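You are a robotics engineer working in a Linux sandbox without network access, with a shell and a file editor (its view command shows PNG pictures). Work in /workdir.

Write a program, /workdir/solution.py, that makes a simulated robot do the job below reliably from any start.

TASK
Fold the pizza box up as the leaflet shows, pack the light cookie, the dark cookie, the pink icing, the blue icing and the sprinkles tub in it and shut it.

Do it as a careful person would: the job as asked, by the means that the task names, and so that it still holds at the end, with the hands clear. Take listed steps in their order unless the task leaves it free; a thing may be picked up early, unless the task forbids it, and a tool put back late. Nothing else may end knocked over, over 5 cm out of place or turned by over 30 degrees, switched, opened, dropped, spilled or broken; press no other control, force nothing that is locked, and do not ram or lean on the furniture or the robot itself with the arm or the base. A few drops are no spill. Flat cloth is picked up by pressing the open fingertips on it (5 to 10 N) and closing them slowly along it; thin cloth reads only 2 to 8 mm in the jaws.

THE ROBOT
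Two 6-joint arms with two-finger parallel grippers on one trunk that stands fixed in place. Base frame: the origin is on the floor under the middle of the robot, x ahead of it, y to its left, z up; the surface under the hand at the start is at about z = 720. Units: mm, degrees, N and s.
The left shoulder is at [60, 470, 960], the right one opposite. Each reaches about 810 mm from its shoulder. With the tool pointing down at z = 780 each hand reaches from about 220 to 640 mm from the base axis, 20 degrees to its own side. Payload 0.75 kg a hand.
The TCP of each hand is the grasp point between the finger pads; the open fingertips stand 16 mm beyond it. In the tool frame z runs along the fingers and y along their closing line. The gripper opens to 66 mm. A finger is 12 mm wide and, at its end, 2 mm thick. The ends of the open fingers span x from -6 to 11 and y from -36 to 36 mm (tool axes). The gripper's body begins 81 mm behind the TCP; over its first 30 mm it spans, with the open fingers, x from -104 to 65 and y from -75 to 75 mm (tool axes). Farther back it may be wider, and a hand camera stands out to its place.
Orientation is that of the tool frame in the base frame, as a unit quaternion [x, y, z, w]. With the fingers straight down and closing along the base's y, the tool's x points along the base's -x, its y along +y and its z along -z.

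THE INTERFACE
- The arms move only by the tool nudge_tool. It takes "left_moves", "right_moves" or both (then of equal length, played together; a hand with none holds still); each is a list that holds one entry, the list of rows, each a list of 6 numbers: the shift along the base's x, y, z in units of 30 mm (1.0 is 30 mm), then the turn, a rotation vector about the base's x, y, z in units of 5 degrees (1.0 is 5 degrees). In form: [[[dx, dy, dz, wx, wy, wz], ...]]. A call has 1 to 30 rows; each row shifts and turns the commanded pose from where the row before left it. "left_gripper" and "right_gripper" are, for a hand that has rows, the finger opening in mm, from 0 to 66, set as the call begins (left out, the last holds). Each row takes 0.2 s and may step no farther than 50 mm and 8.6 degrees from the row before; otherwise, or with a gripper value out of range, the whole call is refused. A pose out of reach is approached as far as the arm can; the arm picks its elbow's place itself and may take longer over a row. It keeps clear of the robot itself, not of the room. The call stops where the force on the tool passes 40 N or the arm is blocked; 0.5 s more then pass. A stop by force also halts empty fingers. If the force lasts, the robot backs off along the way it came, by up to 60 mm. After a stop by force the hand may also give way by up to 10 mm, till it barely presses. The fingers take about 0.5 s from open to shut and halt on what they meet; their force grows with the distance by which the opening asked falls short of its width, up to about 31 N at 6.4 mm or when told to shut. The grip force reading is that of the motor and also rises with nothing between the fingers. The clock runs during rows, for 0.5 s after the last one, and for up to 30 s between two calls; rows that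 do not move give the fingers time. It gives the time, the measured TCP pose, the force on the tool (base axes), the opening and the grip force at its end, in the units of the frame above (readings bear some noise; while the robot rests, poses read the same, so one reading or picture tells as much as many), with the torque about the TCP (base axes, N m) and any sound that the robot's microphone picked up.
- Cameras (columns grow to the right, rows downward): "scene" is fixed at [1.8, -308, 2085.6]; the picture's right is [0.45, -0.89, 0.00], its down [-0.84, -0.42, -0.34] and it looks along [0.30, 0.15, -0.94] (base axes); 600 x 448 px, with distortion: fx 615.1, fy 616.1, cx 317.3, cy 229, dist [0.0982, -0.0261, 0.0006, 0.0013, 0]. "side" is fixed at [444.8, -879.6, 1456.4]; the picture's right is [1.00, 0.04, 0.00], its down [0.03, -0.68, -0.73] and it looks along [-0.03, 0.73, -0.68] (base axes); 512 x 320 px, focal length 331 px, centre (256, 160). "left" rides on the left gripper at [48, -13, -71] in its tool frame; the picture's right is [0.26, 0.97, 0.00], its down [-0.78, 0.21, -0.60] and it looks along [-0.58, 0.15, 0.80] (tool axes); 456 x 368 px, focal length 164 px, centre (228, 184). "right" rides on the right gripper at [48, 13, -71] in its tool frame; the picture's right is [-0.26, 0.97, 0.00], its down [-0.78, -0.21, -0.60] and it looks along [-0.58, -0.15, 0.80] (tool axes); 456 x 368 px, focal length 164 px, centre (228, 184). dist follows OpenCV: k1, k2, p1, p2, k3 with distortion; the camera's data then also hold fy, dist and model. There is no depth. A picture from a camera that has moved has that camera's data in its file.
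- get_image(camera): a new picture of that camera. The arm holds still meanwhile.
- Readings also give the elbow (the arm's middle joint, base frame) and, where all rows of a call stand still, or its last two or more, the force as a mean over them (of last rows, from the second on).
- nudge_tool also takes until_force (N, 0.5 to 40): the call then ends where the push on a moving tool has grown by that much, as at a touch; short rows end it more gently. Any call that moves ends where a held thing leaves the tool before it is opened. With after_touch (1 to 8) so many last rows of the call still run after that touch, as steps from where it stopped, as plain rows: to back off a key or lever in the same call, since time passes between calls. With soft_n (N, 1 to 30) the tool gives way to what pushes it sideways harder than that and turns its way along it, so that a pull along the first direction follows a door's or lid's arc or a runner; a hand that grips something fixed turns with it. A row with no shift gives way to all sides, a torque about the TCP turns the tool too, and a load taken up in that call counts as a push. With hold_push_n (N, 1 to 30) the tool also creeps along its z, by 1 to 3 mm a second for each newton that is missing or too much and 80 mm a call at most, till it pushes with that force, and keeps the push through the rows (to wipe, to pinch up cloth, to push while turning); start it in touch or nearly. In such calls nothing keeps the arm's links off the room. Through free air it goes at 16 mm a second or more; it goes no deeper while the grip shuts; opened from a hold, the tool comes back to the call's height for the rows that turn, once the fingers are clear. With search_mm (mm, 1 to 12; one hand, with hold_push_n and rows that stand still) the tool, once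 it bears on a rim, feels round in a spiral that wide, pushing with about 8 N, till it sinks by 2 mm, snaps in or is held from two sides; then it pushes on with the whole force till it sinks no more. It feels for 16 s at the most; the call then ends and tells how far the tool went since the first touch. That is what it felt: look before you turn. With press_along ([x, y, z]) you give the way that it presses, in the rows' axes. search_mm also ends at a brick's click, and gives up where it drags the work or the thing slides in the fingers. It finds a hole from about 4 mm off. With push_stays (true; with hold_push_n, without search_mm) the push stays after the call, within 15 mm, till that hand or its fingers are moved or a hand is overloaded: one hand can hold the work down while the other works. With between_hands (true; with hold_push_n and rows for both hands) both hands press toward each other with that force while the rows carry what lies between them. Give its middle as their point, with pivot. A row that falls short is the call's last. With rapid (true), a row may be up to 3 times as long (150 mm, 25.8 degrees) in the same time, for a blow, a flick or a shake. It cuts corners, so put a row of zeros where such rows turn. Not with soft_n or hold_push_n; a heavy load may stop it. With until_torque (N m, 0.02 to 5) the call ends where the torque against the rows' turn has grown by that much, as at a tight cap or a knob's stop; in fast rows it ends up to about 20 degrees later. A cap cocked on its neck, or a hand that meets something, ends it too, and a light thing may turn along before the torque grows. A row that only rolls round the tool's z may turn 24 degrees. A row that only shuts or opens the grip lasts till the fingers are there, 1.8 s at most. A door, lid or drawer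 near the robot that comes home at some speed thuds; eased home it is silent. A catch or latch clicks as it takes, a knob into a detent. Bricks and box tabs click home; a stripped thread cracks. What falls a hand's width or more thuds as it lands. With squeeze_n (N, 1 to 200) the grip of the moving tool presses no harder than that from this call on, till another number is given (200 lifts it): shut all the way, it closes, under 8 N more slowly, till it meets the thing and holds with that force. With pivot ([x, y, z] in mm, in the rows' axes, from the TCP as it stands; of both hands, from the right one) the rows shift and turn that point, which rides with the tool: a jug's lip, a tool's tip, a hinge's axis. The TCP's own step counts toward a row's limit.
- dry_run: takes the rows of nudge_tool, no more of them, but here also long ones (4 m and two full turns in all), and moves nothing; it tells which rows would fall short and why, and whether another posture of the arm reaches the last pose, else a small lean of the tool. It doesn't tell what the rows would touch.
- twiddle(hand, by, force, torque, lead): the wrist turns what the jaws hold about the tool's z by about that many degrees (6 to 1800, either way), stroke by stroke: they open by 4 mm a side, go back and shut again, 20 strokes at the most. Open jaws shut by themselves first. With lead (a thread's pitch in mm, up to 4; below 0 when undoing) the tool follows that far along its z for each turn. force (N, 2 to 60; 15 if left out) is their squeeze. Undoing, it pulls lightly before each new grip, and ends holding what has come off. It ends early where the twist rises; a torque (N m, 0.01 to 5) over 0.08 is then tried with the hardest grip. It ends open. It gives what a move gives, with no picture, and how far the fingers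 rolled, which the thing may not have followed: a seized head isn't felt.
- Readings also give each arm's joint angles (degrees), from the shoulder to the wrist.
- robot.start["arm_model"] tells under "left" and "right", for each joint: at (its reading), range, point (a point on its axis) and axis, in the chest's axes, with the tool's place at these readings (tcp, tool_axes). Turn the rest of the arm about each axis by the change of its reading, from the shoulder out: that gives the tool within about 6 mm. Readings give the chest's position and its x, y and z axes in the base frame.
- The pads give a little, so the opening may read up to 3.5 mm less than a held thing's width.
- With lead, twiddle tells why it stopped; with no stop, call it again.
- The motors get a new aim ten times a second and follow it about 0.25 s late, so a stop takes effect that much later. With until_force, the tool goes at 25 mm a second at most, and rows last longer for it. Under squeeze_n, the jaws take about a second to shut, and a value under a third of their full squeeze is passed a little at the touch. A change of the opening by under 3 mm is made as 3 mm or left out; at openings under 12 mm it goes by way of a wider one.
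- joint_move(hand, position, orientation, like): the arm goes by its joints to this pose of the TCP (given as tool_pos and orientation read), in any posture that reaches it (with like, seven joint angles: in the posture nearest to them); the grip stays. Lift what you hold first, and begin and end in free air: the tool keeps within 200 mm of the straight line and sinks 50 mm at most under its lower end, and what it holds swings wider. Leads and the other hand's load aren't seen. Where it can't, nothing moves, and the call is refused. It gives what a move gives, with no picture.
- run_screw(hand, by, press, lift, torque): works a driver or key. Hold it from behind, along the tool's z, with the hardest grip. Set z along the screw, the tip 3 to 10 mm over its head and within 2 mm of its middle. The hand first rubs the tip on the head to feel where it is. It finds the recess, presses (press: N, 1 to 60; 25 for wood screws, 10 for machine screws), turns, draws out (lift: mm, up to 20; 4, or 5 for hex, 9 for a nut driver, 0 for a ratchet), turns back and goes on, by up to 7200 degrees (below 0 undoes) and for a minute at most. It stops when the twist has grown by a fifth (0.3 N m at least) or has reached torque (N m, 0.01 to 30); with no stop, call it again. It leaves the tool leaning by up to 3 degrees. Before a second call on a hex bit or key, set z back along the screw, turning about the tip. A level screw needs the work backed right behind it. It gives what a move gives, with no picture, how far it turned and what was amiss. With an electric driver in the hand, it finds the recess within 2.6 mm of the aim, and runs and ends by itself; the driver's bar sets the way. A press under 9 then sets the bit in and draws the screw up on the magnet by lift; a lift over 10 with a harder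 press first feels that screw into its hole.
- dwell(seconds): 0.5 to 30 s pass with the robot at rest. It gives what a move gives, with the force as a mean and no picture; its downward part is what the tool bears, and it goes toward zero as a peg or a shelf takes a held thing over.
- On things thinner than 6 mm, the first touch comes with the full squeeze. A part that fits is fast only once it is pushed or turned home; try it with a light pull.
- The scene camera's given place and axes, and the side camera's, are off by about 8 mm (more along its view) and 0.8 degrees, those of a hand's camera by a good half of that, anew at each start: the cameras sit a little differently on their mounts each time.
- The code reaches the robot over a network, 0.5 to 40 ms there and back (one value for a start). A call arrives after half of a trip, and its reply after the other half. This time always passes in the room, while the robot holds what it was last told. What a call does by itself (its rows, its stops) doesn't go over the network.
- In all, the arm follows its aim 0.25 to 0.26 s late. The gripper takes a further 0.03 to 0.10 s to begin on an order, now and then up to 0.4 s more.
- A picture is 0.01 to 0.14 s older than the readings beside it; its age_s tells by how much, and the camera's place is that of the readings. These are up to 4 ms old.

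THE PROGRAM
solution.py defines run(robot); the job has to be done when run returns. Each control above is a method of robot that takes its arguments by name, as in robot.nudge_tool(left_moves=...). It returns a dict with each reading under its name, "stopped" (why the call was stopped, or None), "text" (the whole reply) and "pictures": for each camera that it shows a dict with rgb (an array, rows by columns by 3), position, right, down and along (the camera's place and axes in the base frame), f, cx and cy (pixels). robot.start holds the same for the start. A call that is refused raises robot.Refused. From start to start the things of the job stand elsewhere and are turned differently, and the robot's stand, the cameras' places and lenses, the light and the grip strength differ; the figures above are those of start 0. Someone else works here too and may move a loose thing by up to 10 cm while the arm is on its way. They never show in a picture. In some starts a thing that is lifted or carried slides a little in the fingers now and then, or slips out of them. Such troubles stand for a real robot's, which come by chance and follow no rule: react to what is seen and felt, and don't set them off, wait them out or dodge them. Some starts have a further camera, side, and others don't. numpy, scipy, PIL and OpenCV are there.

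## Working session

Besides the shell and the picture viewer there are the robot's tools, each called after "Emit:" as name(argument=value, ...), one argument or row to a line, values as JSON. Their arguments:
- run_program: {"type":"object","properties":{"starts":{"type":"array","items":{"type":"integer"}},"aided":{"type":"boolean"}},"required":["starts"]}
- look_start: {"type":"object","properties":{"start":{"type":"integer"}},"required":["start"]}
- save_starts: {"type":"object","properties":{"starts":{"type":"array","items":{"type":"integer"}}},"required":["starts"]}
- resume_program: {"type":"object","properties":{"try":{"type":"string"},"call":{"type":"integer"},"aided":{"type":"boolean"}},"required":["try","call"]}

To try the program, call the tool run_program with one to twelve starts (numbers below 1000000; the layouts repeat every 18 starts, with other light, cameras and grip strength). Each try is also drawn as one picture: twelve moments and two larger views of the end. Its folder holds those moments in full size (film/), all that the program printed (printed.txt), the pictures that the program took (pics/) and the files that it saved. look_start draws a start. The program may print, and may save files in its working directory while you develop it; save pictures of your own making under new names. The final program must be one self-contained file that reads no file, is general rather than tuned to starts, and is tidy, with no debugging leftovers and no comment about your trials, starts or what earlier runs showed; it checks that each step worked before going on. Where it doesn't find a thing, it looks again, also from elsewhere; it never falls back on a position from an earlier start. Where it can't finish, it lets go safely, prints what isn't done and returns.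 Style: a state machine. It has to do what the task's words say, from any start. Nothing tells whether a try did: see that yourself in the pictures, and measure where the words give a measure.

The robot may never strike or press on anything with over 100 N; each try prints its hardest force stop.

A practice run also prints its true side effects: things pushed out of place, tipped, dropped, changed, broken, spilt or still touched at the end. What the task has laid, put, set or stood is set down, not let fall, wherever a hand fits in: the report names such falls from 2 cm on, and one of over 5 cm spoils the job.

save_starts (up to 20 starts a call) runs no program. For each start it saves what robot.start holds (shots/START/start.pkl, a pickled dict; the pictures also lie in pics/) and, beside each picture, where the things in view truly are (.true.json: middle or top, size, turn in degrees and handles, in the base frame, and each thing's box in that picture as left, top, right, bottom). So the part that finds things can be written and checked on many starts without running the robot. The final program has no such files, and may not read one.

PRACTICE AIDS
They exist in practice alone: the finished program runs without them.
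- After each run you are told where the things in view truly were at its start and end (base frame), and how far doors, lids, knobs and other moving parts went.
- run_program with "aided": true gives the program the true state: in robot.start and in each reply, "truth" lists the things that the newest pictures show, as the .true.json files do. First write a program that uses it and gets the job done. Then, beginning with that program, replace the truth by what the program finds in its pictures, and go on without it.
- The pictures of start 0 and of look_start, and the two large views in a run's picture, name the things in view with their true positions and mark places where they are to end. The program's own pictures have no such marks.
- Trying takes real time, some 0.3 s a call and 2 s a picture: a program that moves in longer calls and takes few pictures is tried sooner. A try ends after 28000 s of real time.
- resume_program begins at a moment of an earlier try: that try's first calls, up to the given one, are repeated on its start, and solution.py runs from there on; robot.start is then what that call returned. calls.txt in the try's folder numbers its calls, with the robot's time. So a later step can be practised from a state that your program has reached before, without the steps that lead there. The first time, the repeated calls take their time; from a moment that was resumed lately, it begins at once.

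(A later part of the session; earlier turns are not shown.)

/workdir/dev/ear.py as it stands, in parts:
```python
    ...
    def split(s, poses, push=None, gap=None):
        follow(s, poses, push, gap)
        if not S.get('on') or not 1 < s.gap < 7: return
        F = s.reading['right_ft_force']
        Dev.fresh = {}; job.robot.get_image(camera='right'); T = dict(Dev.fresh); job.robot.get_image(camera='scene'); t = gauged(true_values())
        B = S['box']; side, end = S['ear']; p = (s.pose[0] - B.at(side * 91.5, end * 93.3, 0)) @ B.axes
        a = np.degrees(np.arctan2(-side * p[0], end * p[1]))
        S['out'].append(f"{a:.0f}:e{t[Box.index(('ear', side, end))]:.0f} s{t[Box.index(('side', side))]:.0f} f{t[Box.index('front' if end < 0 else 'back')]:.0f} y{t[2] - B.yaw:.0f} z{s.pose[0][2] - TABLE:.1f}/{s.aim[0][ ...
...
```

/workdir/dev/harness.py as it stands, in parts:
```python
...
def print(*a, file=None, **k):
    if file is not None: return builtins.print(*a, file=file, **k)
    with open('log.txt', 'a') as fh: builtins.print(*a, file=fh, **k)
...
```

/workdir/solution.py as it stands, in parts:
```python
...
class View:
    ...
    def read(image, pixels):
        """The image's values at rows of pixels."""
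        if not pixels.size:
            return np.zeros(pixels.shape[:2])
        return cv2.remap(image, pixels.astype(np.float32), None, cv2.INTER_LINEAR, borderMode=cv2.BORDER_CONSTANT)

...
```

View /workdir/tmp/ends.png

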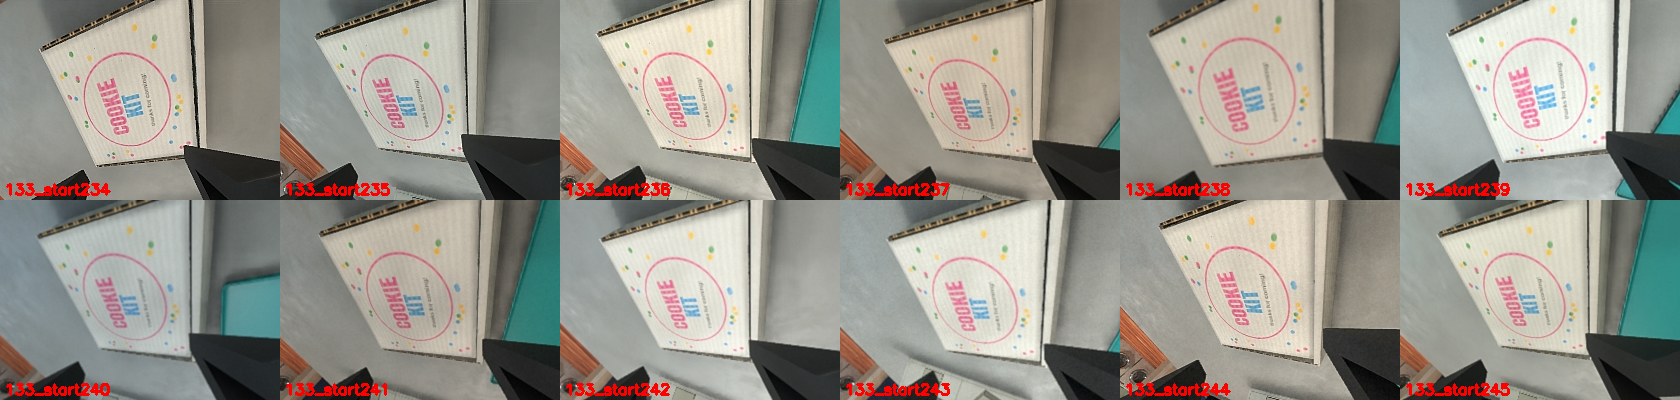

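Emit:
run_program(
  starts=[246,247,248,249,250,251,252,253,254,255,256,257],
)

```text
start 246: the program ran to its end; ended at 1581 s after 1070 calls; force stops 0; side effects: none; picture: runs/134_start246/film.png
truly, at the start (base frame, mm): pizza box middle [442.0, -243.0, 721.0], turned 148.0 degrees; light cookie middle [392.0, 157.0, 732.0], turned -100.0 degrees; pizza box inside top [441.0, -245.0, 723.0], turned 148.0 degrees; dark cookie middle [390.0, 80.0, 732.0], turned -80.0 degrees; pink icing middle [478.0, 141.0, 735.0], turned -100.0 degrees; blue icing middle [474.0, 65.0, 735.0], turned -100.0 degrees; sprinkles tub middle [553.0, 89.0, 735.0], turned -100.0 degrees; pizza box right side middle [344.0, -182.0, 721.0], turned to 0.0 degrees (shut 90.0, open 0.0); pizza box right front ear middle [409.0, -78.0, 721.0], turned to -0.0 degrees (shut 90.0, open 0.0); pizza box front wall middle [506.0, -141.0, 721.0], turned to -0.0 degrees (shut 90.0, open 0.0); pizza box wall top middle [521.0, -118.0, 721.0], turned to -0.0 degrees (shut 90.0, open 0.0); pizza box inner wall middle [535.0, -95.0, 721.0], turned to 0.0 degrees (shut 90.0, open 0.0); pizza box right back ear middle [280.0, -284.0, 721.0], turned to 0.0 degrees (shut 90.0, open 0.0); pizza box back wall middle [378.0, -346.0, 721.0], turned to -0.0 degrees (shut 90.0, open 0.0); pizza box left side middle [540.0, -305.0, 721.0], turned to 0.0 degrees (shut 90.0, open 0.0); pizza box left front ear middle [605.0, -201.0, 721.0], turned to -0.0 degrees (shut 90.0, open 0.0)
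truly, at the end (base frame, mm): pizza box middle [368.0, -157.0, 721.0], turned -175.0 degrees; light cookie middle [332.0, -201.0, 731.0], turned 70.0 degrees; pizza box inside top [368.0, -158.0, 723.0], turned -175.0 degrees; dark cookie middle [327.0, -122.0, 731.0], turned 0.0 degrees; pink icing middle [418.0, -207.0, 734.0], turned 140.0 degrees; blue icing middle [398.0, -155.0, 734.0], turned -70.0 degrees; sprinkles tub middle [412.0, -109.0, 734.0], turned 97.0 degrees; teal party tray middle [467.0, 104.0, 725.0], turned -100.0 degrees; lighting board middle [585.0, 615.0, 767.0], turned -180.0 degrees
truly, parts that move: pizza box right side turns from 90 (shut) to 0 (open) degrees: 0 at the start, 0 to 144.3 on the way, 90.4 at the end; pizza box right front ear turns from 90 (shut) to 0 (open) degrees: -0 at the start, -18.4 to 152 on the way, 89.6 at the end; pizza box front wall turns from 90 (shut) to 0 (open) degrees: -0 at the start, -3.5 to 90.7 on the way, 89.5 at the end; pizza box wall top turns from 90 (shut) to 0 (open) degrees: -0 at the start, -0 to 97.8 on the way, 80.4 at the end; pizza box inner wall turns from 90 (shut) to 0 (open) degrees: 0 at the start, 0 to 109.3 on the way, 98.6 at the end; pizza box right back ear turns from 90 (shut) to 0 (open) degrees: 0 at the start, -18.8 to 151.6 on the way, 90 at the end; pizza box back wall turns from 90 (shut) to 0 (open) degrees: -0 at the start, -2.1 to 90.5 on the way, 89.6 at the end; pizza box left side turns from 90 (shut) to 0 (open) degrees: 0 at the start, 0 to 144.9 on the way, 89.4 at the end
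packing: the right hand has lost its hold
packing: a finger has met something on its way to the dark cookie

start 247: the program ran to its end; ended at 1516 s after 989 calls; force stops 0; side effects: none; picture: runs/134_start247/film.png
truly, at the start (base frame, mm): pizza box middle [358.0, -161.0, 721.0], turned -180.0 degrees; light cookie middle [331.0, 255.0, 732.0], turned -92.0 degrees; pizza box inside top [358.0, -163.0, 723.0], turned -180.0 degrees; dark cookie middle [341.0, 179.0, 732.0], turned -72.0 degrees; pink icing middle [418.0, 253.0, 735.0], turned -92.0 degrees; blue icing middle [426.0, 176.0, 735.0], turned -92.0 degrees; sprinkles tub middle [500.0, 212.0, 735.0], turned -92.0 degrees; teal party tray middle [412.0, 215.0, 725.0], turned -92.0 degrees; pizza box right front ear middle [242.0, -39.0, 721.0], turned to -0.0 degrees (shut 90.0, open 0.0); pizza box front wall middle [358.0, -40.0, 721.0], turned to -0.0 degrees (shut 90.0, open 0.0); pizza box right side middle [243.0, -162.0, 721.0], turned to 0.0 degrees (shut 90.0, open 0.0); pizza box wall top middle [358.0, -13.0, 721.0], turned to -0.0 degrees (shut 90.0, open 0.0); pizza box inner wall middle [358.0, 14.0, 721.0], turned to 0.0 degrees (shut 90.0, open 0.0); pizza box left front ear middle [473.0, -38.0, 721.0], turned to -0.0 degrees (shut 90.0, open 0.0); pizza box right back ear middle [243.0, -282.0, 721.0], turned to 0.0 degrees (shut 90.0, open 0.0); pizza box left side middle [474.0, -161.0, 721.0], turned to 0.0 degrees (shut 90.0, open 0.0)
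truly, at the end (base frame, mm): pizza box middle [373.0, -146.0, 721.0], turned -177.0 degrees; light cookie middle [339.0, -186.0, 731.0], turned -171.0 degrees; pizza box inside top [373.0, -148.0, 723.0], turned -177.0 degrees; dark cookie middle [338.0, -108.0, 731.0], turned 13.0 degrees; pink icing middle [427.0, -200.0, 734.0], turned 176.0 degrees; blue icing middle [406.0, -150.0, 734.0], turned -159.0 degrees; sprinkles tub middle [421.0, -102.0, 734.0], turned -154.0 degrees; teal party tray middle [419.0, 211.0, 725.0], turned -92.0 degrees; pizza box wall top middle [368.0, -53.0, 770.0], turned to 82.7 degrees (shut 90.0, open 0.0)
truly, parts that move: pizza box right front ear turns from 90 (shut) to 0 (open) degrees: -0 at the start, -20 to 151.7 on the way, 89.6 at the end; pizza box front wall turns from 90 (shut) to 0 (open) degrees: -0 at the start, -3.7 to 90.6 on the way, 89.4 at the end; pizza box right side turns from 90 (shut) to 0 (open) degrees: 0 at the start, 0 to 144.9 on the way, 90.5 at the end; pizza box wall top turns from 90 (shut) to 0 (open) degrees: -0 at the start, -0 to 98 on the way, 82.7 at the end; pizza box inner wall turns from 90 (shut) to 0 (open) degrees: 0 at the start, 0 to 109.2 on the way, 96.3 at the end; pizza box left front ear turns from 90 (shut) to 0 (open) degrees: -0 at the start, -21.4 to 152.4 on the way, 89.6 at the end; pizza box right back ear turns from 90 (shut) to 0 (open) degrees: 0 at the start, -20.4 to 151.8 on the way, 89.4 at the end; pizza box left side turns from 90 (shut) to 0 (open) degrees: 0 at the start, 0 to 145.4 on the way, 89.9 at the end
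packing: the left hand has lost its hold
packing: the left hand has lost its hold

start 248: the program ran to its end; ended at 1399 s after 912 calls; force stops 0; side effects: none; picture: runs/134_start248/film.png
truly, at the start (base frame, mm): pizza box middle [443.0, -315.0, 721.0], turned -171.0 degrees; light cookie middle [367.0, 118.0, 732.0], turned -105.0 degrees; pizza box inside top [444.0, -317.0, 723.0], turned -171.0 degrees; dark cookie middle [360.0, 41.0, 732.0], turned -85.0 degrees; pink icing middle [452.0, 96.0, 735.0], turned -105.0 degrees; blue icing middle [442.0, 20.0, 735.0], turned -105.0 degrees; sprinkles tub middle [522.0, 38.0, 735.0], turned -105.0 degrees; teal party tray middle [437.0, 60.0, 725.0], turned -105.0 degrees; pizza box right front ear middle [310.0, -213.0, 721.0], turned to -0.0 degrees (shut 90.0, open 0.0); pizza box front wall middle [424.0, -196.0, 721.0], turned to -0.0 degrees (shut 90.0, open 0.0); pizza box wall top middle [420.0, -169.0, 721.0], turned to -0.0 degrees (shut 90.0, open 0.0); pizza box inner wall middle [416.0, -143.0, 721.0], turned to 0.0 degrees (shut 90.0, open 0.0); pizza box right side middle [329.0, -334.0, 721.0], turned to 0.0 degrees (shut 90.0, open 0.0); pizza box left front ear middle [538.0, -176.0, 721.0], turned to -0.0 degrees (shut 90.0, open 0.0); pizza box left side middle [558.0, -297.0, 721.0], turned to 0.0 degrees (shut 90.0, open 0.0); pizza box right back ear middle [348.0, -452.0, 721.0], turned to 0.0 degrees (shut 90.0, open 0.0)
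truly, at the end (base frame, mm): pizza box middle [376.0, -169.0, 721.0], turned -176.0 degrees; light cookie middle [344.0, -211.0, 731.0], turned -163.0 degrees; pizza box inside top [376.0, -170.0, 723.0], turned -176.0 degrees; dark cookie middle [335.0, -133.0, 731.0], turned -24.0 degrees; pink icing middle [429.0, -218.0, 734.0], turned 166.0 degrees; blue icing middle [409.0, -170.0, 734.0], turned -180.0 degrees; sprinkles tub middle [415.0, -112.0, 734.0], turned -59.0 degrees; lighting board middle [585.0, 565.0, 767.0], turned -180.0 degrees; teal party tray middle [439.0, 64.0, 725.0], turned -105.0 degrees
truly, parts that move: pizza box right front ear turns from 90 (shut) to 0 (open) degrees: -0 at the start, -21 to 152.1 on the way, 89.6 at the end; pizza box front wall turns from 90 (shut) to 0 (open) degrees: -0 at the start, -2.7 to 90.6 on the way, 89.5 at the end; pizza box wall top turns from 90 (shut) to 0 (open) degrees: -0 at the start, -0 to 98.4 on the way, 81.2 at the end; pizza box inner wall turns from 90 (shut) to 0 (open) degrees: 0 at the start, 0 to 108.9 on the way, 97.8 at the end; pizza box right side turns from 90 (shut) to 0 (open) degrees: 0 at the start, 0 to 145.3 on the way, 91.6 at the end; pizza box left front ear turns from 90 (shut) to 0 (open) degrees: -0 at the start, -22.2 to 152.4 on the way, 89.6 at the end; pizza box left side turns from 90 (shut) to 0 (open) degrees: 0 at the start, 0 to 145.7 on the way, 89.8 at the end; pizza box right back ear turns from 90 (shut) to 0 (open) degrees: 0 at the start, -21.4 to 149.3 on the way, 89.5 at the end

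start 249: the program ran to its end; ended at 1583 s after 987 calls; force stops 1, the hardest at 40 N; side effects: none; picture: runs/134_start249/film.png
truly, at the start (base frame, mm): pizza box middle [383.0, -336.0, 721.0], turned 171.0 degrees; light cookie middle [342.0, 52.0, 732.0], turned -100.0 degrees; pizza box inside top [382.0, -337.0, 723.0], turned 171.0 degrees; dark cookie middle [341.0, -25.0, 732.0], turned -80.0 degrees; pink icing middle [427.0, 37.0, 735.0], turned -100.0 degrees; blue icing middle [425.0, -39.0, 735.0], turned -100.0 degrees; sprinkles tub middle [503.0, -14.0, 735.0], turned -100.0 degrees; teal party tray middle [416.0, 1.0, 725.0], turned -100.0 degrees; pizza box right side middle [268.0, -318.0, 721.0], turned to 0.0 degrees (shut 90.0, open 0.0); pizza box front wall middle [401.0, -216.0, 721.0], turned to -0.0 degrees (shut 90.0, open 0.0); pizza box back wall middle [364.0, -455.0, 721.0], turned to -0.0 degrees (shut 90.0, open 0.0); pizza box left side middle [497.0, -353.0, 721.0], turned to 0.0 degrees (shut 90.0, open 0.0); pizza box wall top middle [406.0, -189.0, 721.0], turned to -0.0 degrees (shut 90.0, open 0.0); pizza box right front ear middle [287.0, -197.0, 721.0], turned to -0.0 degrees (shut 90.0, open 0.0); pizza box right back ear middle [250.0, -436.0, 721.0], turned to 0.0 degrees (shut 90.0, open 0.0); pizza box inner wall middle [410.0, -163.0, 721.0], turned to 0.0 degrees (shut 90.0, open 0.0)
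truly, at the end (base frame, mm): pizza box middle [377.0, -198.0, 721.0], turned -175.0 degrees; light cookie middle [345.0, -240.0, 731.0], turned -131.0 degrees; pizza box inside top [377.0, -200.0, 723.0], turned -175.0 degrees; dark cookie middle [335.0, -166.0, 731.0], turned -170.0 degrees; pink icing middle [417.0, -239.0, 734.0], turned -58.0 degrees; blue icing middle [412.0, -193.0, 734.0], turned 173.0 degrees; sprinkles tub middle [416.0, -139.0, 734.0], turned -54.0 degrees; lighting board middle [585.0, 515.0, 767.0], turned -180.0 degrees; teal party tray middle [419.0, 6.0, 725.0], turned -100.0 degrees; pizza box back wall middle [386.0, -296.0, 746.0], turned to 87.5 degrees (shut 90.0, open 0.0); pizza box right back ear middle [321.0, -297.0, 746.0], turned to 89.4 degrees (shut 90.0, open 0.0)
truly, parts that move: pizza box right side turns from 90 (shut) to 0 (open) degrees: 0 at the start, 0 to 144.5 on the way, 89.6 at the end; pizza box front wall turns from 90 (shut) to 0 (open) degrees: -0 at the start, -4.2 to 90.7 on the way, 89.4 at the end; pizza box back wall turns from 90 (shut) to 0 (open) degrees: -0 at the start, -2.3 to 90.5 on the way, 87.5 at the end; pizza box left side turns from 90 (shut) to 0 (open) degrees: 0 at the start, 0 to 143.9 on the way, 89.6 at the end; pizza box wall top turns from 90 (shut) to 0 (open) degrees: -0 at the start, -0 to 98.4 on the way, 89.8 at the end; pizza box right front ear turns from 90 (shut) to 0 (open) degrees: -0 at the start, -19 to 152.3 on the way, 89.6 at the end; pizza box right back ear turns from 90 (shut) to 0 (open) degrees: 0 at the start, -19.4 to 150.5 on the way, 89.4 at the end; pizza box inner wall turns from 90 (shut) to 0 (open) degrees: 0 at the start, 0 to 108 on the way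, 89.3 at the end
packing: the right hand has lost its hold
lid: the right hand was stopped

start 250: the program ran to its end; ended at 2322 s after 1396 calls; force stops 0; side effects: none; picture: runs/134_start250/film.png
truly, at the start (base frame, mm): pizza box middle [308.0, -262.0, 721.0], turned 158.0 degrees; light cookie middle [281.0, 150.0, 732.0], turned -94.0 degrees; pizza box inside top [307.0, -264.0, 723.0], turned 158.0 degrees; dark cookie middle [288.0, 73.0, 732.0], turned -74.0 degrees; pink icing middle [368.0, 144.0, 735.0], turned -94.0 degrees; blue icing middle [372.0, 67.0, 735.0], turned -94.0 degrees; sprinkles tub middle [448.0, 100.0, 735.0], turned -94.0 degrees; pizza box front wall middle [352.0, -150.0, 721.0], turned to -0.0 degrees (shut 90.0, open 0.0); pizza box wall top middle [362.0, -125.0, 721.0], turned to -0.0 degrees (shut 90.0, open 0.0); pizza box left front ear middle [460.0, -191.0, 721.0], turned to -0.0 degrees (shut 90.0, open 0.0); pizza box left side middle [415.0, -305.0, 721.0], turned to 0.0 degrees (shut 90.0, open 0.0); pizza box inner wall middle [372.0, -100.0, 721.0], turned to -0.0 degrees (shut 90.0, open 0.0); teal party tray middle [360.0, 106.0, 725.0], turned -94.0 degrees; pizza box right front ear middle [245.0, -106.0, 721.0], turned to -0.0 degrees (shut 90.0, open 0.0); pizza box right side middle [200.0, -220.0, 721.0], turned to 0.0 degrees (shut 90.0, open 0.0); pizza box back wall middle [263.0, -375.0, 721.0], turned to -0.0 degrees (shut 90.0, open 0.0)
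truly, at the end (base frame, mm): pizza box middle [373.0, -151.0, 721.0], turned -176.0 degrees; light cookie middle [342.0, -192.0, 731.0], turned -78.0 degrees; pizza box inside top [373.0, -152.0, 723.0], turned -176.0 degrees; dark cookie middle [336.0, -114.0, 731.0], turned 18.0 degrees; pink icing middle [427.0, -199.0, 734.0], turned 177.0 degrees; blue icing middle [406.0, -151.0, 734.0], turned 178.0 degrees; sprinkles tub middle [413.0, -98.0, 734.0], turned -62.0 degrees; teal party tray middle [362.0, 108.0, 725.0], turned -94.0 degrees; lighting board middle [535.0, 615.0, 767.0], turned -180.0 degrees
truly, parts that move: pizza box front wall turns from 90 (shut) to 0 (open) degrees: -0 at the start, -3.8 to 90.6 on the way, 89.5 at the end; pizza box wall top turns from 90 (shut) to 0 (open) degrees: -0 at the start, -0 to 97.7 on the way, 80.6 at the end; pizza box left front ear turns from 90 (shut) to 0 (open) degrees: -0 at the start, -18.3 to 150.5 on the way, 89.6 at the end; pizza box left side turns from 90 (shut) to 0 (open) degrees: 0 at the start, -0.1 to 144.3 on the way, 89.4 at the end; pizza box inner wall turns from 90 (shut) to 0 (open) degrees: -0 at the start, -0 to 111.1 on the way, 98.4 at the end; pizza box right front ear turns from 90 (shut) to 0 (open) degrees: -0 at the start, -22 to 150.4 on the way, 89.6 at the end; pizza box right side turns from 90 (shut) to 0 (open) degrees: 0 at the start, 0 to 145.5 on the way, 89.6 at the end; pizza box back wall turns from 90 (shut) to 0 (open) degrees: -0 at the start, -2.4 to 90.5 on the way, 89.9 at the end
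packing: the dark cookie has been moved
packing: a finger has met something on its way to the dark cookie
packing: a finger has met something on its way to the sprinkles tub

start 251: the program ran to its end; ended at 1483 s after 947 calls; force stops 0; side effects: none; picture: runs/134_start251/film.png
truly, at the start (base frame, mm): pizza box middle [302.0, -185.0, 721.0], turned -177.0 degrees; light cookie middle [352.0, 228.0, 732.0], turned -108.0 degrees; pizza box inside top [302.0, -187.0, 723.0], turned -177.0 degrees; dark cookie middle [341.0, 152.0, 732.0], turned -88.0 degrees; pink icing middle [435.0, 202.0, 735.0], turned -108.0 degrees; blue icing middle [422.0, 126.0, 735.0], turned -108.0 degrees; sprinkles tub middle [503.0, 140.0, 735.0], turned -108.0 degrees; teal party tray middle [419.0, 167.0, 725.0], turned -108.0 degrees; pizza box front wall middle [295.0, -65.0, 721.0], turned to -0.0 degrees (shut 90.0, open 0.0); pizza box wall top middle [294.0, -37.0, 721.0], turned to -0.0 degrees (shut 90.0, open 0.0); pizza box left side middle [417.0, -179.0, 721.0], turned to 0.0 degrees (shut 90.0, open 0.0); pizza box left front ear middle [410.0, -57.0, 721.0], turned to -0.0 degrees (shut 90.0, open 0.0); pizza box inner wall middle [292.0, -10.0, 721.0], turned to 0.0 degrees (shut 90.0, open 0.0); pizza box right side middle [186.0, -192.0, 721.0], turned to 0.0 degrees (shut 90.0, open 0.0); pizza box right front ear middle [180.0, -70.0, 721.0], turned to -0.0 degrees (shut 90.0, open 0.0); pizza box back wall middle [309.0, -306.0, 721.0], turned to -0.0 degrees (shut 90.0, open 0.0)
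truly, at the end (base frame, mm): pizza box middle [369.0, -151.0, 721.0], turned -177.0 degrees; light cookie middle [335.0, -188.0, 731.0], turned -158.0 degrees; pizza box inside top [369.0, -153.0, 723.0], turned -177.0 degrees; dark cookie middle [333.0, -123.0, 731.0], turned 179.0 degrees; pink icing middle [420.0, -207.0, 734.0], turned 174.0 degrees; blue icing middle [401.0, -155.0, 734.0], turned -156.0 degrees; sprinkles tub middle [419.0, -110.0, 734.0], turned -141.0 degrees; teal party tray middle [423.0, 165.0, 725.0], turned -108.0 degrees; lighting board middle [535.0, 665.0, 767.0], turned -180.0 degrees
truly, parts that move: pizza box front wall turns from 90 (shut) to 0 (open) degrees: -0 at the start, -3.1 to 90.6 on the way, 89.5 at the end; pizza box wall top turns from 90 (shut) to 0 (open) degrees: -0 at the start, -0 to 97.7 on the way, 82 at the end; pizza box left side turns from 90 (shut) to 0 (open) degrees: 0 at the start, 0 to 145.5 on the way, 89.4 at the end; pizza box left front ear turns from 90 (shut) to 0 (open) degrees: -0 at the start, -21.7 to 151.3 on the way, 89.6 at the end; pizza box inner wall turns from 90 (shut) to 0 (open) degrees: 0 at the start, 0 to 108.7 on the way, 97.1 at the end; pizza box right side turns from 90 (shut) to 0 (open) degrees: 0 at the start, 0 to 145.8 on the way, 90 at the end; pizza box right front ear turns from 90 (shut) to 0 (open) degrees: -0 at the start, -22.7 to 151.8 on the way, 89.6 at the end; pizza box back wall turns from 90 (shut) to 0 (open) degrees: -0 at the start, -2.2 to 90.5 on the way, 89.6 at the end

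start 252: the program ran to its end; ended at 1391 s after 897 calls; force stops 0; side effects: none; picture: runs/134_start252/film.png
truly, at the start (base frame, mm): pizza box middle [364.0, -161.0, 721.0], turned 161.0 degrees; light cookie middle [333.0, 193.0, 732.0], turned -90.0 degrees; pizza box inside top [364.0, -163.0, 723.0], turned 161.0 degrees; dark cookie middle [345.0, 117.0, 732.0], turned -70.0 degrees; pink icing middle [420.0, 193.0, 735.0], turned -90.0 degrees; blue icing middle [430.0, 117.0, 735.0], turned -90.0 degrees; sprinkles tub middle [503.0, 155.0, 735.0], turned -90.0 degrees; teal party tray middle [415.0, 155.0, 725.0], turned -90.0 degrees; pizza box right side middle [255.0, -124.0, 721.0], turned to 0.0 degrees (shut 90.0, open 0.0); pizza box front wall middle [403.0, -47.0, 721.0], turned to -0.0 degrees (shut 90.0, open 0.0); pizza box right front ear middle [294.0, -8.0, 721.0], turned to -0.0 degrees (shut 90.0, open 0.0); pizza box wall top middle [412.0, -21.0, 721.0], turned to -0.0 degrees (shut 90.0, open 0.0); pizza box inner wall middle [420.0, 5.0, 721.0], turned to 0.0 degrees (shut 90.0, open 0.0); pizza box back wall middle [325.0, -276.0, 721.0], turned to -0.0 degrees (shut 90.0, open 0.0); pizza box left side middle [474.0, -198.0, 721.0], turned to 0.0 degrees (shut 90.0, open 0.0); pizza box right back ear middle [216.0, -238.0, 721.0], turned to 0.0 degrees (shut 90.0, open 0.0)
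truly, at the end (base frame, mm): pizza box middle [370.0, -154.0, 721.0], turned -178.0 degrees; light cookie middle [338.0, -197.0, 731.0], turned -179.0 degrees; pizza box inside top [370.0, -155.0, 723.0], turned -178.0 degrees; dark cookie middle [331.0, -121.0, 731.0], turned 17.0 degrees; pink icing middle [419.0, -211.0, 734.0], turned -167.0 degrees; blue icing middle [399.0, -162.0, 734.0], turned -32.0 degrees; sprinkles tub middle [417.0, -115.0, 734.0], turned -122.0 degrees; teal party tray middle [420.0, 152.0, 725.0], turned -90.0 degrees
truly, parts that move: pizza box right side turns from 90 (shut) to 0 (open) degrees: 0 at the start, -0.1 to 145 on the way, 89.6 at the end; pizza box front wall turns from 90 (shut) to 0 (open) degrees: -0 at the start, -2.8 to 90.6 on the way, 89.4 at the end; pizza box right front ear turns from 90 (shut) to 0 (open) degrees: -0 at the start, -20.2 to 152.4 on the way, 89.6 at the end; pizza box wall top turns from 90 (shut) to 0 (open) degrees: -0 at the start, -0 to 97.7 on the way, 84.5 at the end; pizza box inner wall turns from 90 (shut) to 0 (open) degrees: 0 at the start, 0 to 107.1 on the way, 94.6 at the end; pizza box back wall turns from 90 (shut) to 0 (open) degrees: -0 at the start, -2.4 to 90.5 on the way, 87.5 at the end; pizza box left side turns from 90 (shut) to 0 (open) degrees: 0 at the start, 0 to 145.4 on the way, 89.9 at the end; pizza box right back ear turns from 90 (shut) to 0 (open) degrees: 0 at the start, -20.6 to 150.1 on the way, 89.4 at the end

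start 253: the program ran to its end; ended at 1438 s after 916 calls; force stops 0; side effects: none; picture: runs/134_start253/film.png
truly, at the start (base frame, mm): pizza box middle [375.0, -152.0, 721.0], turned 146.0 degrees; light cookie middle [335.0, 212.0, 732.0], turned -92.0 degrees; pizza box inside top [374.0, -153.0, 723.0], turned 146.0 degrees; dark cookie middle [344.0, 136.0, 732.0], turned -72.0 degrees; pink icing middle [421.0, 209.0, 735.0], turned -92.0 degrees; blue icing middle [429.0, 133.0, 735.0], turned -92.0 degrees; sprinkles tub middle [503.0, 168.0, 735.0], turned -92.0 degrees; pizza box left side middle [471.0, -217.0, 721.0], turned to -0.0 degrees (shut 90.0, open 0.0); pizza box front wall middle [444.0, -52.0, 721.0], turned to -0.0 degrees (shut 90.0, open 0.0); pizza box back wall middle [307.0, -251.0, 721.0], turned to -0.0 degrees (shut 90.0, open 0.0); pizza box right side middle [280.0, -86.0, 721.0], turned to 0.0 degrees (shut 90.0, open 0.0); pizza box wall top middle [459.0, -29.0, 721.0], turned to -0.0 degrees (shut 90.0, open 0.0); pizza box left front ear middle [540.0, -116.0, 721.0], turned to -0.0 degrees (shut 90.0, open 0.0); pizza box left back ear middle [403.0, -316.0, 721.0], turned to 0.0 degrees (shut 90.0, open 0.0); pizza box inner wall middle [474.0, -7.0, 721.0], turned to -0.0 degrees (shut 90.0, open 0.0); pizza box right front ear middle [349.0, 15.0, 721.0], turned to 0.0 degrees (shut 90.0, open 0.0)
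truly, at the end (base frame, mm): pizza box middle [373.0, -154.0, 721.0], turned -178.0 degrees; light cookie middle [334.0, -194.0, 731.0], turned -154.0 degrees; pizza box inside top [373.0, -156.0, 723.0], turned -178.0 degrees; dark cookie middle [333.0, -118.0, 731.0], turned 15.0 degrees; pink icing middle [419.0, -208.0, 734.0], turned -169.0 degrees; blue icing middle [399.0, -155.0, 734.0], turned -138.0 degrees; sprinkles tub middle [419.0, -108.0, 734.0], turned -123.0 degrees; teal party tray middle [419.0, 168.0, 725.0], turned -92.0 degrees
truly, parts that move: pizza box left side turns from 90 (shut) to 0 (open) degrees: -0 at the start, -0 to 144.5 on the way, 89.9 at the end; pizza box front wall turns from 90 (shut) to 0 (open) degrees: -0 at the start, -3.9 to 90.6 on the way, 89.4 at the end; pizza box back wall turns from 90 (shut) to 0 (open) degrees: -0 at the start, -2.2 to 90.5 on the way, 87.5 at the end; pizza box right side turns from 90 (shut) to 0 (open) degrees: 0 at the start, 0 to 145.6 on the way, 89.6 at the end; pizza box wall top turns from 90 (shut) to 0 (open) degrees: -0 at the start, -0 to 98.2 on the way, 85.2 at the end; pizza box left front ear turns from 90 (shut) to 0 (open) degrees: -0 at the start, -18.8 to 152.8 on the way, 89.6 at the end; pizza box left back ear turns from 90 (shut) to 0 (open) degrees: 0 at the start, -19.2 to 151.9 on the way, 89.4 at the end; pizza box inner wall turns from 90 (shut) to 0 (open) degrees: -0 at the start, -0 to 108 on the way, 93.9 at the end

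start 254: the program ran to its end; ended at 1465 s after 954 calls; force stops 0; side effects: none; picture: runs/134_start254/film.png
truly, at the start (base frame, mm): pizza box middle [408.0, -250.0, 721.0], turned 148.0 degrees; light cookie middle [328.0, 92.0, 732.0], turned -86.0 degrees; pizza box inside top [407.0, -251.0, 723.0], turned 148.0 degrees; dark cookie middle [345.0, 17.0, 732.0], turned -66.0 degrees; pink icing middle [415.0, 98.0, 735.0], turned -86.0 degrees; blue icing middle [430.0, 22.0, 735.0], turned -86.0 degrees; sprinkles tub middle [500.0, 65.0, 735.0], turned -86.0 degrees; teal party tray middle [412.0, 59.0, 725.0], turned -86.0 degrees; pizza box right side middle [310.0, -189.0, 721.0], turned to 0.0 degrees (shut 90.0, open 0.0); pizza box right front ear middle [374.0, -85.0, 721.0], turned to -0.0 degrees (shut 90.0, open 0.0); pizza box front wall middle [472.0, -147.0, 721.0], turned to -0.0 degrees (shut 90.0, open 0.0); pizza box right back ear middle [246.0, -291.0, 721.0], turned to 0.0 degrees (shut 90.0, open 0.0); pizza box wall top middle [486.0, -124.0, 721.0], turned to -0.0 degrees (shut 90.0, open 0.0); pizza box inner wall middle [500.0, -101.0, 721.0], turned to 0.0 degrees (shut 90.0, open 0.0); pizza box back wall middle [344.0, -352.0, 721.0], turned to -0.0 degrees (shut 90.0, open 0.0); pizza box left side middle [506.0, -311.0, 721.0], turned to 0.0 degrees (shut 90.0, open 0.0)
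truly, at the end (base frame, mm): pizza box middle [378.0, -152.0, 721.0], turned -176.0 degrees; light cookie middle [344.0, -190.0, 731.0], turned -40.0 degrees; pizza box inside top [378.0, -153.0, 723.0], turned -176.0 degrees; dark cookie middle [340.0, -114.0, 731.0], turned -6.0 degrees; pink icing middle [432.0, -199.0, 734.0], turned -175.0 degrees; blue icing middle [408.0, -150.0, 734.0], turned -175.0 degrees; sprinkles tub middle [420.0, -98.0, 734.0], turned -130.0 degrees; teal party tray middle [415.0, 64.0, 725.0], turned -87.0 degrees; lighting board middle [585.0, 565.0, 767.0], turned -180.0 degrees
truly, parts that move: pizza box right side turns from 90 (shut) to 0 (open) degrees: 0 at the start, -0.1 to 145 on the way, 90.5 at the end; pizza box right front ear turns from 90 (shut) to 0 (open) degrees: -0 at the start, -20.3 to 152 on the way, 89.6 at the end; pizza box front wall turns from 90 (shut) to 0 (open) degrees: -0 at the start, -3.7 to 90.6 on the way, 89.4 at the end; pizza box right back ear turns from 90 (shut) to 0 (open) degrees: 0 at the start, -20.7 to 150.8 on the way, 89.6 at the end; pizza box wall top turns from 90 (shut) to 0 (open) degrees: -0 at the start, -0 to 97.9 on the way, 83.4 at the end; pizza box inner wall turns from 90 (shut) to 0 (open) degrees: 0 at the start, 0 to 109.3 on the way, 95.7 at the end; pizza box back wall turns from 90 (shut) to 0 (open) degrees: -0 at the start, -2.2 to 90.5 on the way, 89.4 at the end; pizza box left side turns from 90 (shut) to 0 (open) degrees: 0 at the start, 0 to 145.2 on the way, 89.4 at the end

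start 255: the program ran to its end; ended at 1483 s after 985 calls; force stops 0; side effects: none; picture: runs/134_start255/film.png
truly, at the start (base frame, mm): pizza box middle [413.0, -246.0, 721.0], turned 165.0 degrees; light cookie middle [524.0, 62.0, 732.0], turned 82.0 degrees; pizza box inside top [413.0, -248.0, 723.0], turned 165.0 degrees; dark cookie middle [523.0, 139.0, 732.0], turned 102.0 degrees; pink icing middle [438.0, 74.0, 735.0], turned 82.0 degrees; blue icing middle [439.0, 151.0, 735.0], turned 82.0 degrees; sprinkles tub middle [361.0, 123.0, 735.0], turned 82.0 degrees; pizza box front wall middle [444.0, -129.0, 721.0], turned to -0.0 degrees (shut 90.0, open 0.0); pizza box wall top middle [451.0, -103.0, 721.0], turned to -0.0 degrees (shut 90.0, open 0.0); pizza box left side middle [525.0, -275.0, 721.0], turned to 0.0 degrees (shut 90.0, open 0.0); pizza box right side middle [301.0, -217.0, 721.0], turned to 0.0 degrees (shut 90.0, open 0.0); pizza box inner wall middle [457.0, -77.0, 721.0], turned to 0.0 degrees (shut 90.0, open 0.0); pizza box left front ear middle [556.0, -157.0, 721.0], turned to -0.0 degrees (shut 90.0, open 0.0); pizza box right front ear middle [332.0, -98.0, 721.0], turned to -0.0 degrees (shut 90.0, open 0.0); pizza box back wall middle [382.0, -363.0, 721.0], turned to -0.0 degrees (shut 90.0, open 0.0); pizza box left back ear middle [494.0, -392.0, 721.0], turned to 0.0 degrees (shut 90.0, open 0.0)
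truly, at the end (base frame, mm): pizza box middle [374.0, -148.0, 721.0], turned -176.0 degrees; light cookie middle [339.0, -191.0, 731.0], turned 113.0 degrees; pizza box inside top [374.0, -150.0, 723.0], turned -176.0 degrees; dark cookie middle [335.0, -119.0, 731.0], turned -16.0 degrees; pink icing middle [425.0, -199.0, 734.0], turned -8.0 degrees; blue icing middle [402.0, -148.0, 734.0], turned 38.0 degrees; sprinkles tub middle [415.0, -99.0, 734.0], turned 113.0 degrees; teal party tray middle [451.0, 112.0, 725.0], turned 82.0 degrees; lighting board middle [535.0, 615.0, 767.0], turned -180.0 degrees; pizza box wall top middle [368.0, -55.0, 770.0], turned to 86.0 degrees (shut 90.0, open 0.0)
truly, parts that move: pizza box front wall turns from 90 (shut) to 0 (open) degrees: -0 at the start, -4.2 to 90.6 on the way, 89.4 at the end; pizza box wall top turns from 90 (shut) to 0 (open) degrees: -0 at the start, -0 to 98.1 on the way, 86 at the end; pizza box left side turns from 90 (shut) to 0 (open) degrees: 0 at the start, 0 to 145.6 on the way, 89.4 at the end; pizza box right side turns from 90 (shut) to 0 (open) degrees: 0 at the start, 0 to 145.3 on the way, 89.6 at the end; pizza box inner wall turns from 90 (shut) to 0 (open) degrees: 0 at the start, 0 to 106.9 on the way, 93.1 at the end; pizza box left front ear turns from 90 (shut) to 0 (open) degrees: -0 at the start, -21.9 to 150.4 on the way, 89.6 at the end; pizza box right front ear turns from 90 (shut) to 0 (open) degrees: -0 at the start, -21.1 to 152.1 on the way, 89.6 at the end; pizza box back wall turns from 90 (shut) to 0 (open) degrees: -0 at the start, -2.2 to 90.5 on the way, 89.6 at the end

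start 256: the program ran to its end; ended at 1531 s after 979 calls; force stops 0; side effects: none; picture: runs/134_start256/film.png
truly, at the start (base frame, mm): pizza box middle [411.0, -230.0, 721.0], turned 166.0 degrees; light cookie middle [283.0, 139.0, 732.0], turned -94.0 degrees; pizza box inside top [411.0, -231.0, 723.0], turned 166.0 degrees; dark cookie middle [290.0, 62.0, 732.0], turned -74.0 degrees; pink icing middle [369.0, 133.0, 735.0], turned -94.0 degrees; blue icing middle [375.0, 57.0, 735.0], turned -94.0 degrees; sprinkles tub middle [450.0, 90.0, 735.0], turned -94.0 degrees; teal party tray middle [362.0, 96.0, 725.0], turned -94.0 degrees; pizza box right front ear middle [329.0, -83.0, 721.0], turned to -0.0 degrees (shut 90.0, open 0.0); pizza box right side middle [299.0, -202.0, 721.0], turned to 0.0 degrees (shut 90.0, open 0.0); pizza box front wall middle [440.0, -113.0, 721.0], turned to -0.0 degrees (shut 90.0, open 0.0); pizza box wall top middle [447.0, -86.0, 721.0], turned to -0.0 degrees (shut 90.0, open 0.0); pizza box inner wall middle [453.0, -60.0, 721.0], turned to 0.0 degrees (shut 90.0, open 0.0); pizza box right back ear middle [270.0, -318.0, 721.0], turned to 0.0 degrees (shut 90.0, open 0.0); pizza box back wall middle [382.0, -347.0, 721.0], turned to -0.0 degrees (shut 90.0, open 0.0); pizza box left front ear middle [553.0, -139.0, 721.0], turned to -0.0 degrees (shut 90.0, open 0.0)
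truly, at the end (base frame, mm): pizza box middle [365.0, -155.0, 721.0], turned -176.0 degrees; light cookie middle [333.0, -197.0, 731.0], turned -33.0 degrees; pizza box inside top [365.0, -157.0, 723.0], turned -176.0 degrees; dark cookie middle [326.0, -119.0, 731.0], turned 3.0 degrees; pink icing middle [416.0, -200.0, 734.0], turned 177.0 degrees; blue icing middle [400.0, -159.0, 734.0], turned 176.0 degrees; sprinkles tub middle [408.0, -107.0, 734.0], turned -122.0 degrees; teal party tray middle [366.0, 100.0, 725.0], turned -94.0 degrees; lighting board middle [535.0, 615.0, 767.0], turned -180.0 degrees
truly, parts that move: pizza box right front ear turns from 90 (shut) to 0 (open) degrees: -0 at the start, -19 to 151.8 on the way, 89.6 at the end; pizza box right side turns from 90 (shut) to 0 (open) degrees: 0 at the start, 0 to 144.5 on the way, 89.6 at the end; pizza box front wall turns from 90 (shut) to 0 (open) degrees: -0 at the start, -3.7 to 90.6 on the way, 89.5 at the end; pizza box wall top turns from 90 (shut) to 0 (open) degrees: -0 at the start, -0 to 97.7 on the way, 80.5 at the end; pizza box inner wall turns from 90 (shut) to 0 (open) degrees: 0 at the start, 0 to 110.2 on the way, 98.5 at the end; pizza box right back ear turns from 90 (shut) to 0 (open) degrees: 0 at the start, -19.3 to 150.3 on the way, 89.6 at the end; pizza box back wall turns from 90 (shut) to 0 (open) degrees: -0 at the start, -2.4 to 90.5 on the way, 89.7 at the end; pizza box left front ear turns from 90 (shut) to 0 (open) degrees: -0 at the start, -19 to 152.3 on the way, 89.6 at the end
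packing: a finger has met something on its way to the light cookie

start 257: the program ran to its end; ended at 1609 s after 1065 calls; force stops 0; side effects: none; picture: runs/134_start257/film.png
truly, at the start (base frame, mm): pizza box middle [317.0, -240.0, 721.0], turned -147.0 degrees; light cookie middle [415.0, 145.0, 732.0], turned -109.0 degrees; pizza box inside top [318.0, -241.0, 723.0], turned -147.0 degrees; dark cookie middle [402.0, 69.0, 732.0], turned -89.0 degrees; pink icing middle [497.0, 118.0, 735.0], turned -109.0 degrees; blue icing middle [483.0, 42.0, 735.0], turned -109.0 degrees; sprinkles tub middle [564.0, 55.0, 735.0], turned -109.0 degrees; pizza box left side middle [414.0, -177.0, 721.0], turned to 0.0 degrees (shut 90.0, open 0.0); pizza box back wall middle [382.0, -341.0, 721.0], turned to -0.0 degrees (shut 90.0, open 0.0); pizza box left back ear middle [479.0, -279.0, 721.0], turned to 0.0 degrees (shut 90.0, open 0.0); pizza box front wall middle [252.0, -138.0, 721.0], turned to -0.0 degrees (shut 90.0, open 0.0); teal party tray middle [480.0, 83.0, 725.0], turned -109.0 degrees; pizza box left front ear middle [348.0, -74.0, 721.0], turned to -0.0 degrees (shut 90.0, open 0.0); pizza box right side middle [219.0, -302.0, 721.0], turned to 0.0 degrees (shut 90.0, open 0.0); pizza box wall top middle [237.0, -115.0, 721.0], turned to -0.0 degrees (shut 90.0, open 0.0); pizza box inner wall middle [223.0, -92.0, 721.0], turned to 0.0 degrees (shut 90.0, open 0.0)
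truly, at the end (base frame, mm): pizza box middle [374.0, -153.0, 721.0], turned -176.0 degrees; light cookie middle [338.0, -197.0, 731.0], turned 70.0 degrees; pizza box inside top [374.0, -155.0, 723.0], turned -176.0 degrees; dark cookie middle [330.0, -118.0, 731.0], turned -27.0 degrees; pink icing middle [423.0, -201.0, 734.0], turned -152.0 degrees; blue icing middle [409.0, -155.0, 734.0], turned 178.0 degrees; sprinkles tub middle [417.0, -100.0, 734.0], turned 161.0 degrees; lighting board middle [535.0, 615.0, 767.0], turned -180.0 degrees; teal party tray middle [485.0, 83.0, 725.0], turned -109.0 degrees
truly, parts that move: pizza box left side turns from 90 (shut) to 0 (open) degrees: 0 at the start, 0 to 144.8 on the way, 89.6 at the end; pizza box back wall turns from 90 (shut) to 0 (open) degrees: -0 at the start, -2.2 to 90.5 on the way, 87.5 at the end; pizza box left back ear turns from 90 (shut) to 0 (open) degrees: 0 at the start, -20 to 150.7 on the way, 89.4 at the end; pizza box front wall turns from 90 (shut) to 0 (open) degrees: -0 at the start, -3.5 to 90.6 on the way, 89.4 at the end; pizza box left front ear turns from 90 (shut) to 0 (open) degrees: -0 at the start, -19.6 to 152.2 on the way, 89.6 at the end; pizza box right side turns from 90 (shut) to 0 (open) degrees: 0 at the start, 0 to 144.6 on the way, 89.9 at the end; pizza box wall top turns from 90 (shut) to 0 (open) degrees: -0 at the start, -0 to 98.2 on the way, 87.3 at the end; pizza box inner wall turns from 90 (shut) to 0 (open) degrees: 0 at the start, 0 to 105 on the way, 91.9 at the end
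wings: the card has been moved
```

```bash
cd /workdir && cmp solution.py keep/solution_133.py && echo same && cat tmp/endz.py && python3 tmp/endz.py 134 && ls -la tmp/ends.png
```

```text
same
import sys,glob,cv2,numpy as np
ims=[]
for D in sorted(sum([glob.glob('/workdir/runs/%s*'%a) for a in sys.argv[1:]],[])):
    P=sorted(glob.glob(D+'/pics/*_right.png'),key=lambda p:int(p.split('/')[-1].split('_')[0]))
    if len(P)<2: continue
    im=cv2.imread(P[-2])[:200,90:370].copy(); cv2.putText(im,D.split('/')[-1],(4,194),0,.5,(0,0,255),2); ims.append(im)
while len(ims)%6: ims.append(ims[0]*0)
cv2.imwrite('/workdir/tmp/ends.png',np.vstack([np.hstack(ims[k:k+6]) for k in range(0,len(ims),6)]))
-rw-r--r-- 1 agent agent 1117387 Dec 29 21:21 tmp/ends.png
```

View /workdir/tmp/ends.png

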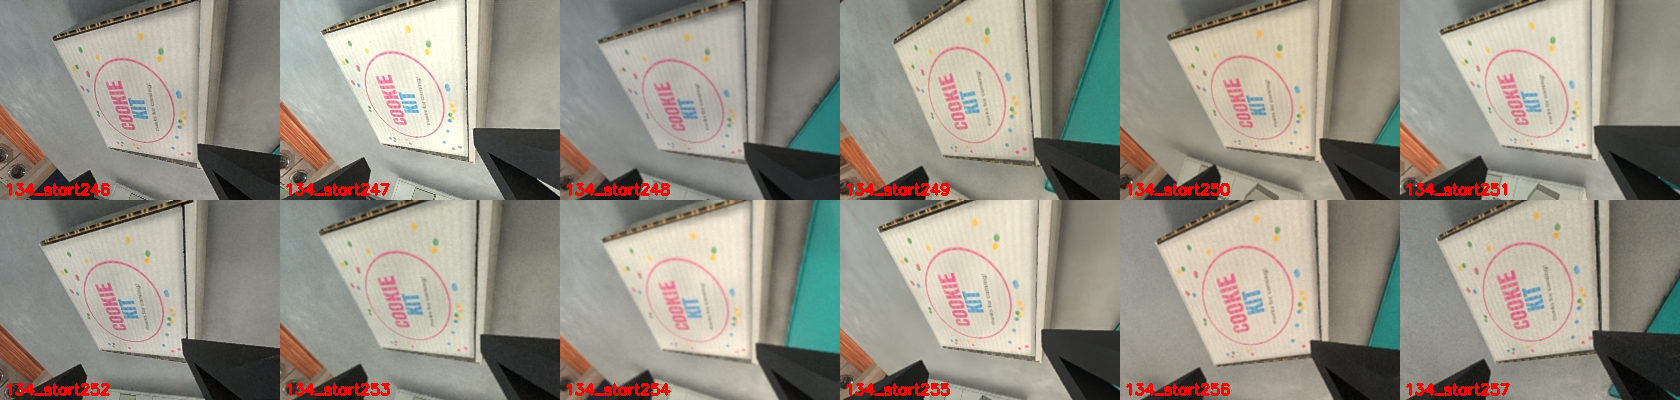

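```bash
cd /workdir && ls runs/134_start246 runs/134_start246/film; for s in 246 249 250; do echo "== $s"; cat runs/134_start$s/printed.txt | tail -30; done; echo; wc -l solution.py; grep -n -i -E "open\(|pickle|np\.load|imread|imwrite|truth|start ?[0-9]|trial|debug|TODO" solution.py | head -20; python3 -c "import ast;ast.parse(open('solution.py').read());print('parses')"
```

```text
runs/134_start246:
calls.txt
film
film.png
pics
printed.txt
solution.py

runs/134_start246/film:
00_0s.png
01_567s.png
02_751s.png
03_979s.png
04_1122s.png
05_1250s.png
06_1293s.png
07_1381s.png
08_1465s.png
09_1545s.png
10_1559s.png
11_1581s.png
== 246
packing: the right hand has lost its hold
packing: a finger has met something on its way to the dark cookie
== 249
packing: the right hand has lost its hold
lid: the right hand was stopped
== 250
packing: the dark cookie has been moved
packing: a finger has met something on its way to the dark cookie
packing: a finger has met something on its way to the sprinkles tub

2041 solution.py
parses
```

```bash
cd /workdir && python3 - <<'E'
import glob,cv2,numpy as np
ims=[]
for D in sorted(glob.glob('runs/134*')):
    P=sorted(glob.glob(D+'/film/*'))
    im=cv2.imread(P[-1]); 
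    im=cv2.resize(im,(500,int(500*im.shape[0]/im.shape[1])),interpolation=cv2.INTER_AREA)
    cv2.putText(im,D.split('/')[-1],(4,im.shape[0]-8),0,.6,(0,0,255),2); ims.append(im)
    print(D,P[-1],im.shape)
h=max(i.shape[0] for i in ims)
ims=[np.vstack([i,np.zeros((h-i.shape[0],500,3),np.uint8)]) for i in ims]
cv2.imwrite('tmp/ends134_film.png',np.vstack([np.hstack(ims[k:k+4]) for k in range(0,12,4)]))
E
```

```text
runs/134_start246 runs/134_start246/film/11_1581s.png (312, 500, 3)
runs/134_start247 runs/134_start247/film/11_1516s.png (312, 500, 3)
runs/134_start248 runs/134_start248/film/11_1399s.png (312, 500, 3)
runs/134_start249 runs/134_start249/film/11_1583s.png (312, 500, 3)
runs/134_start250 runs/134_start250/film/11_2322s.png (312, 500, 3)
runs/134_start251 runs/134_start251/film/11_1483s.png (312, 500, 3)
runs/134_start252 runs/134_start252/film/11_1391s.png (312, 500, 3)
runs/134_start253 runs/134_start253/film/11_1438s.png (312, 500, 3)
runs/134_start254 runs/134_start254/film/11_1465s.png (312, 500, 3)
runs/134_start255 runs/134_start255/film/11_1483s.png (312, 500, 3)
runs/134_start256 runs/134_start256/film/11_1531s.png (312, 500, 3)
runs/134_start257 runs/134_start257/film/11_1609s.png (312, 500, 3)
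```

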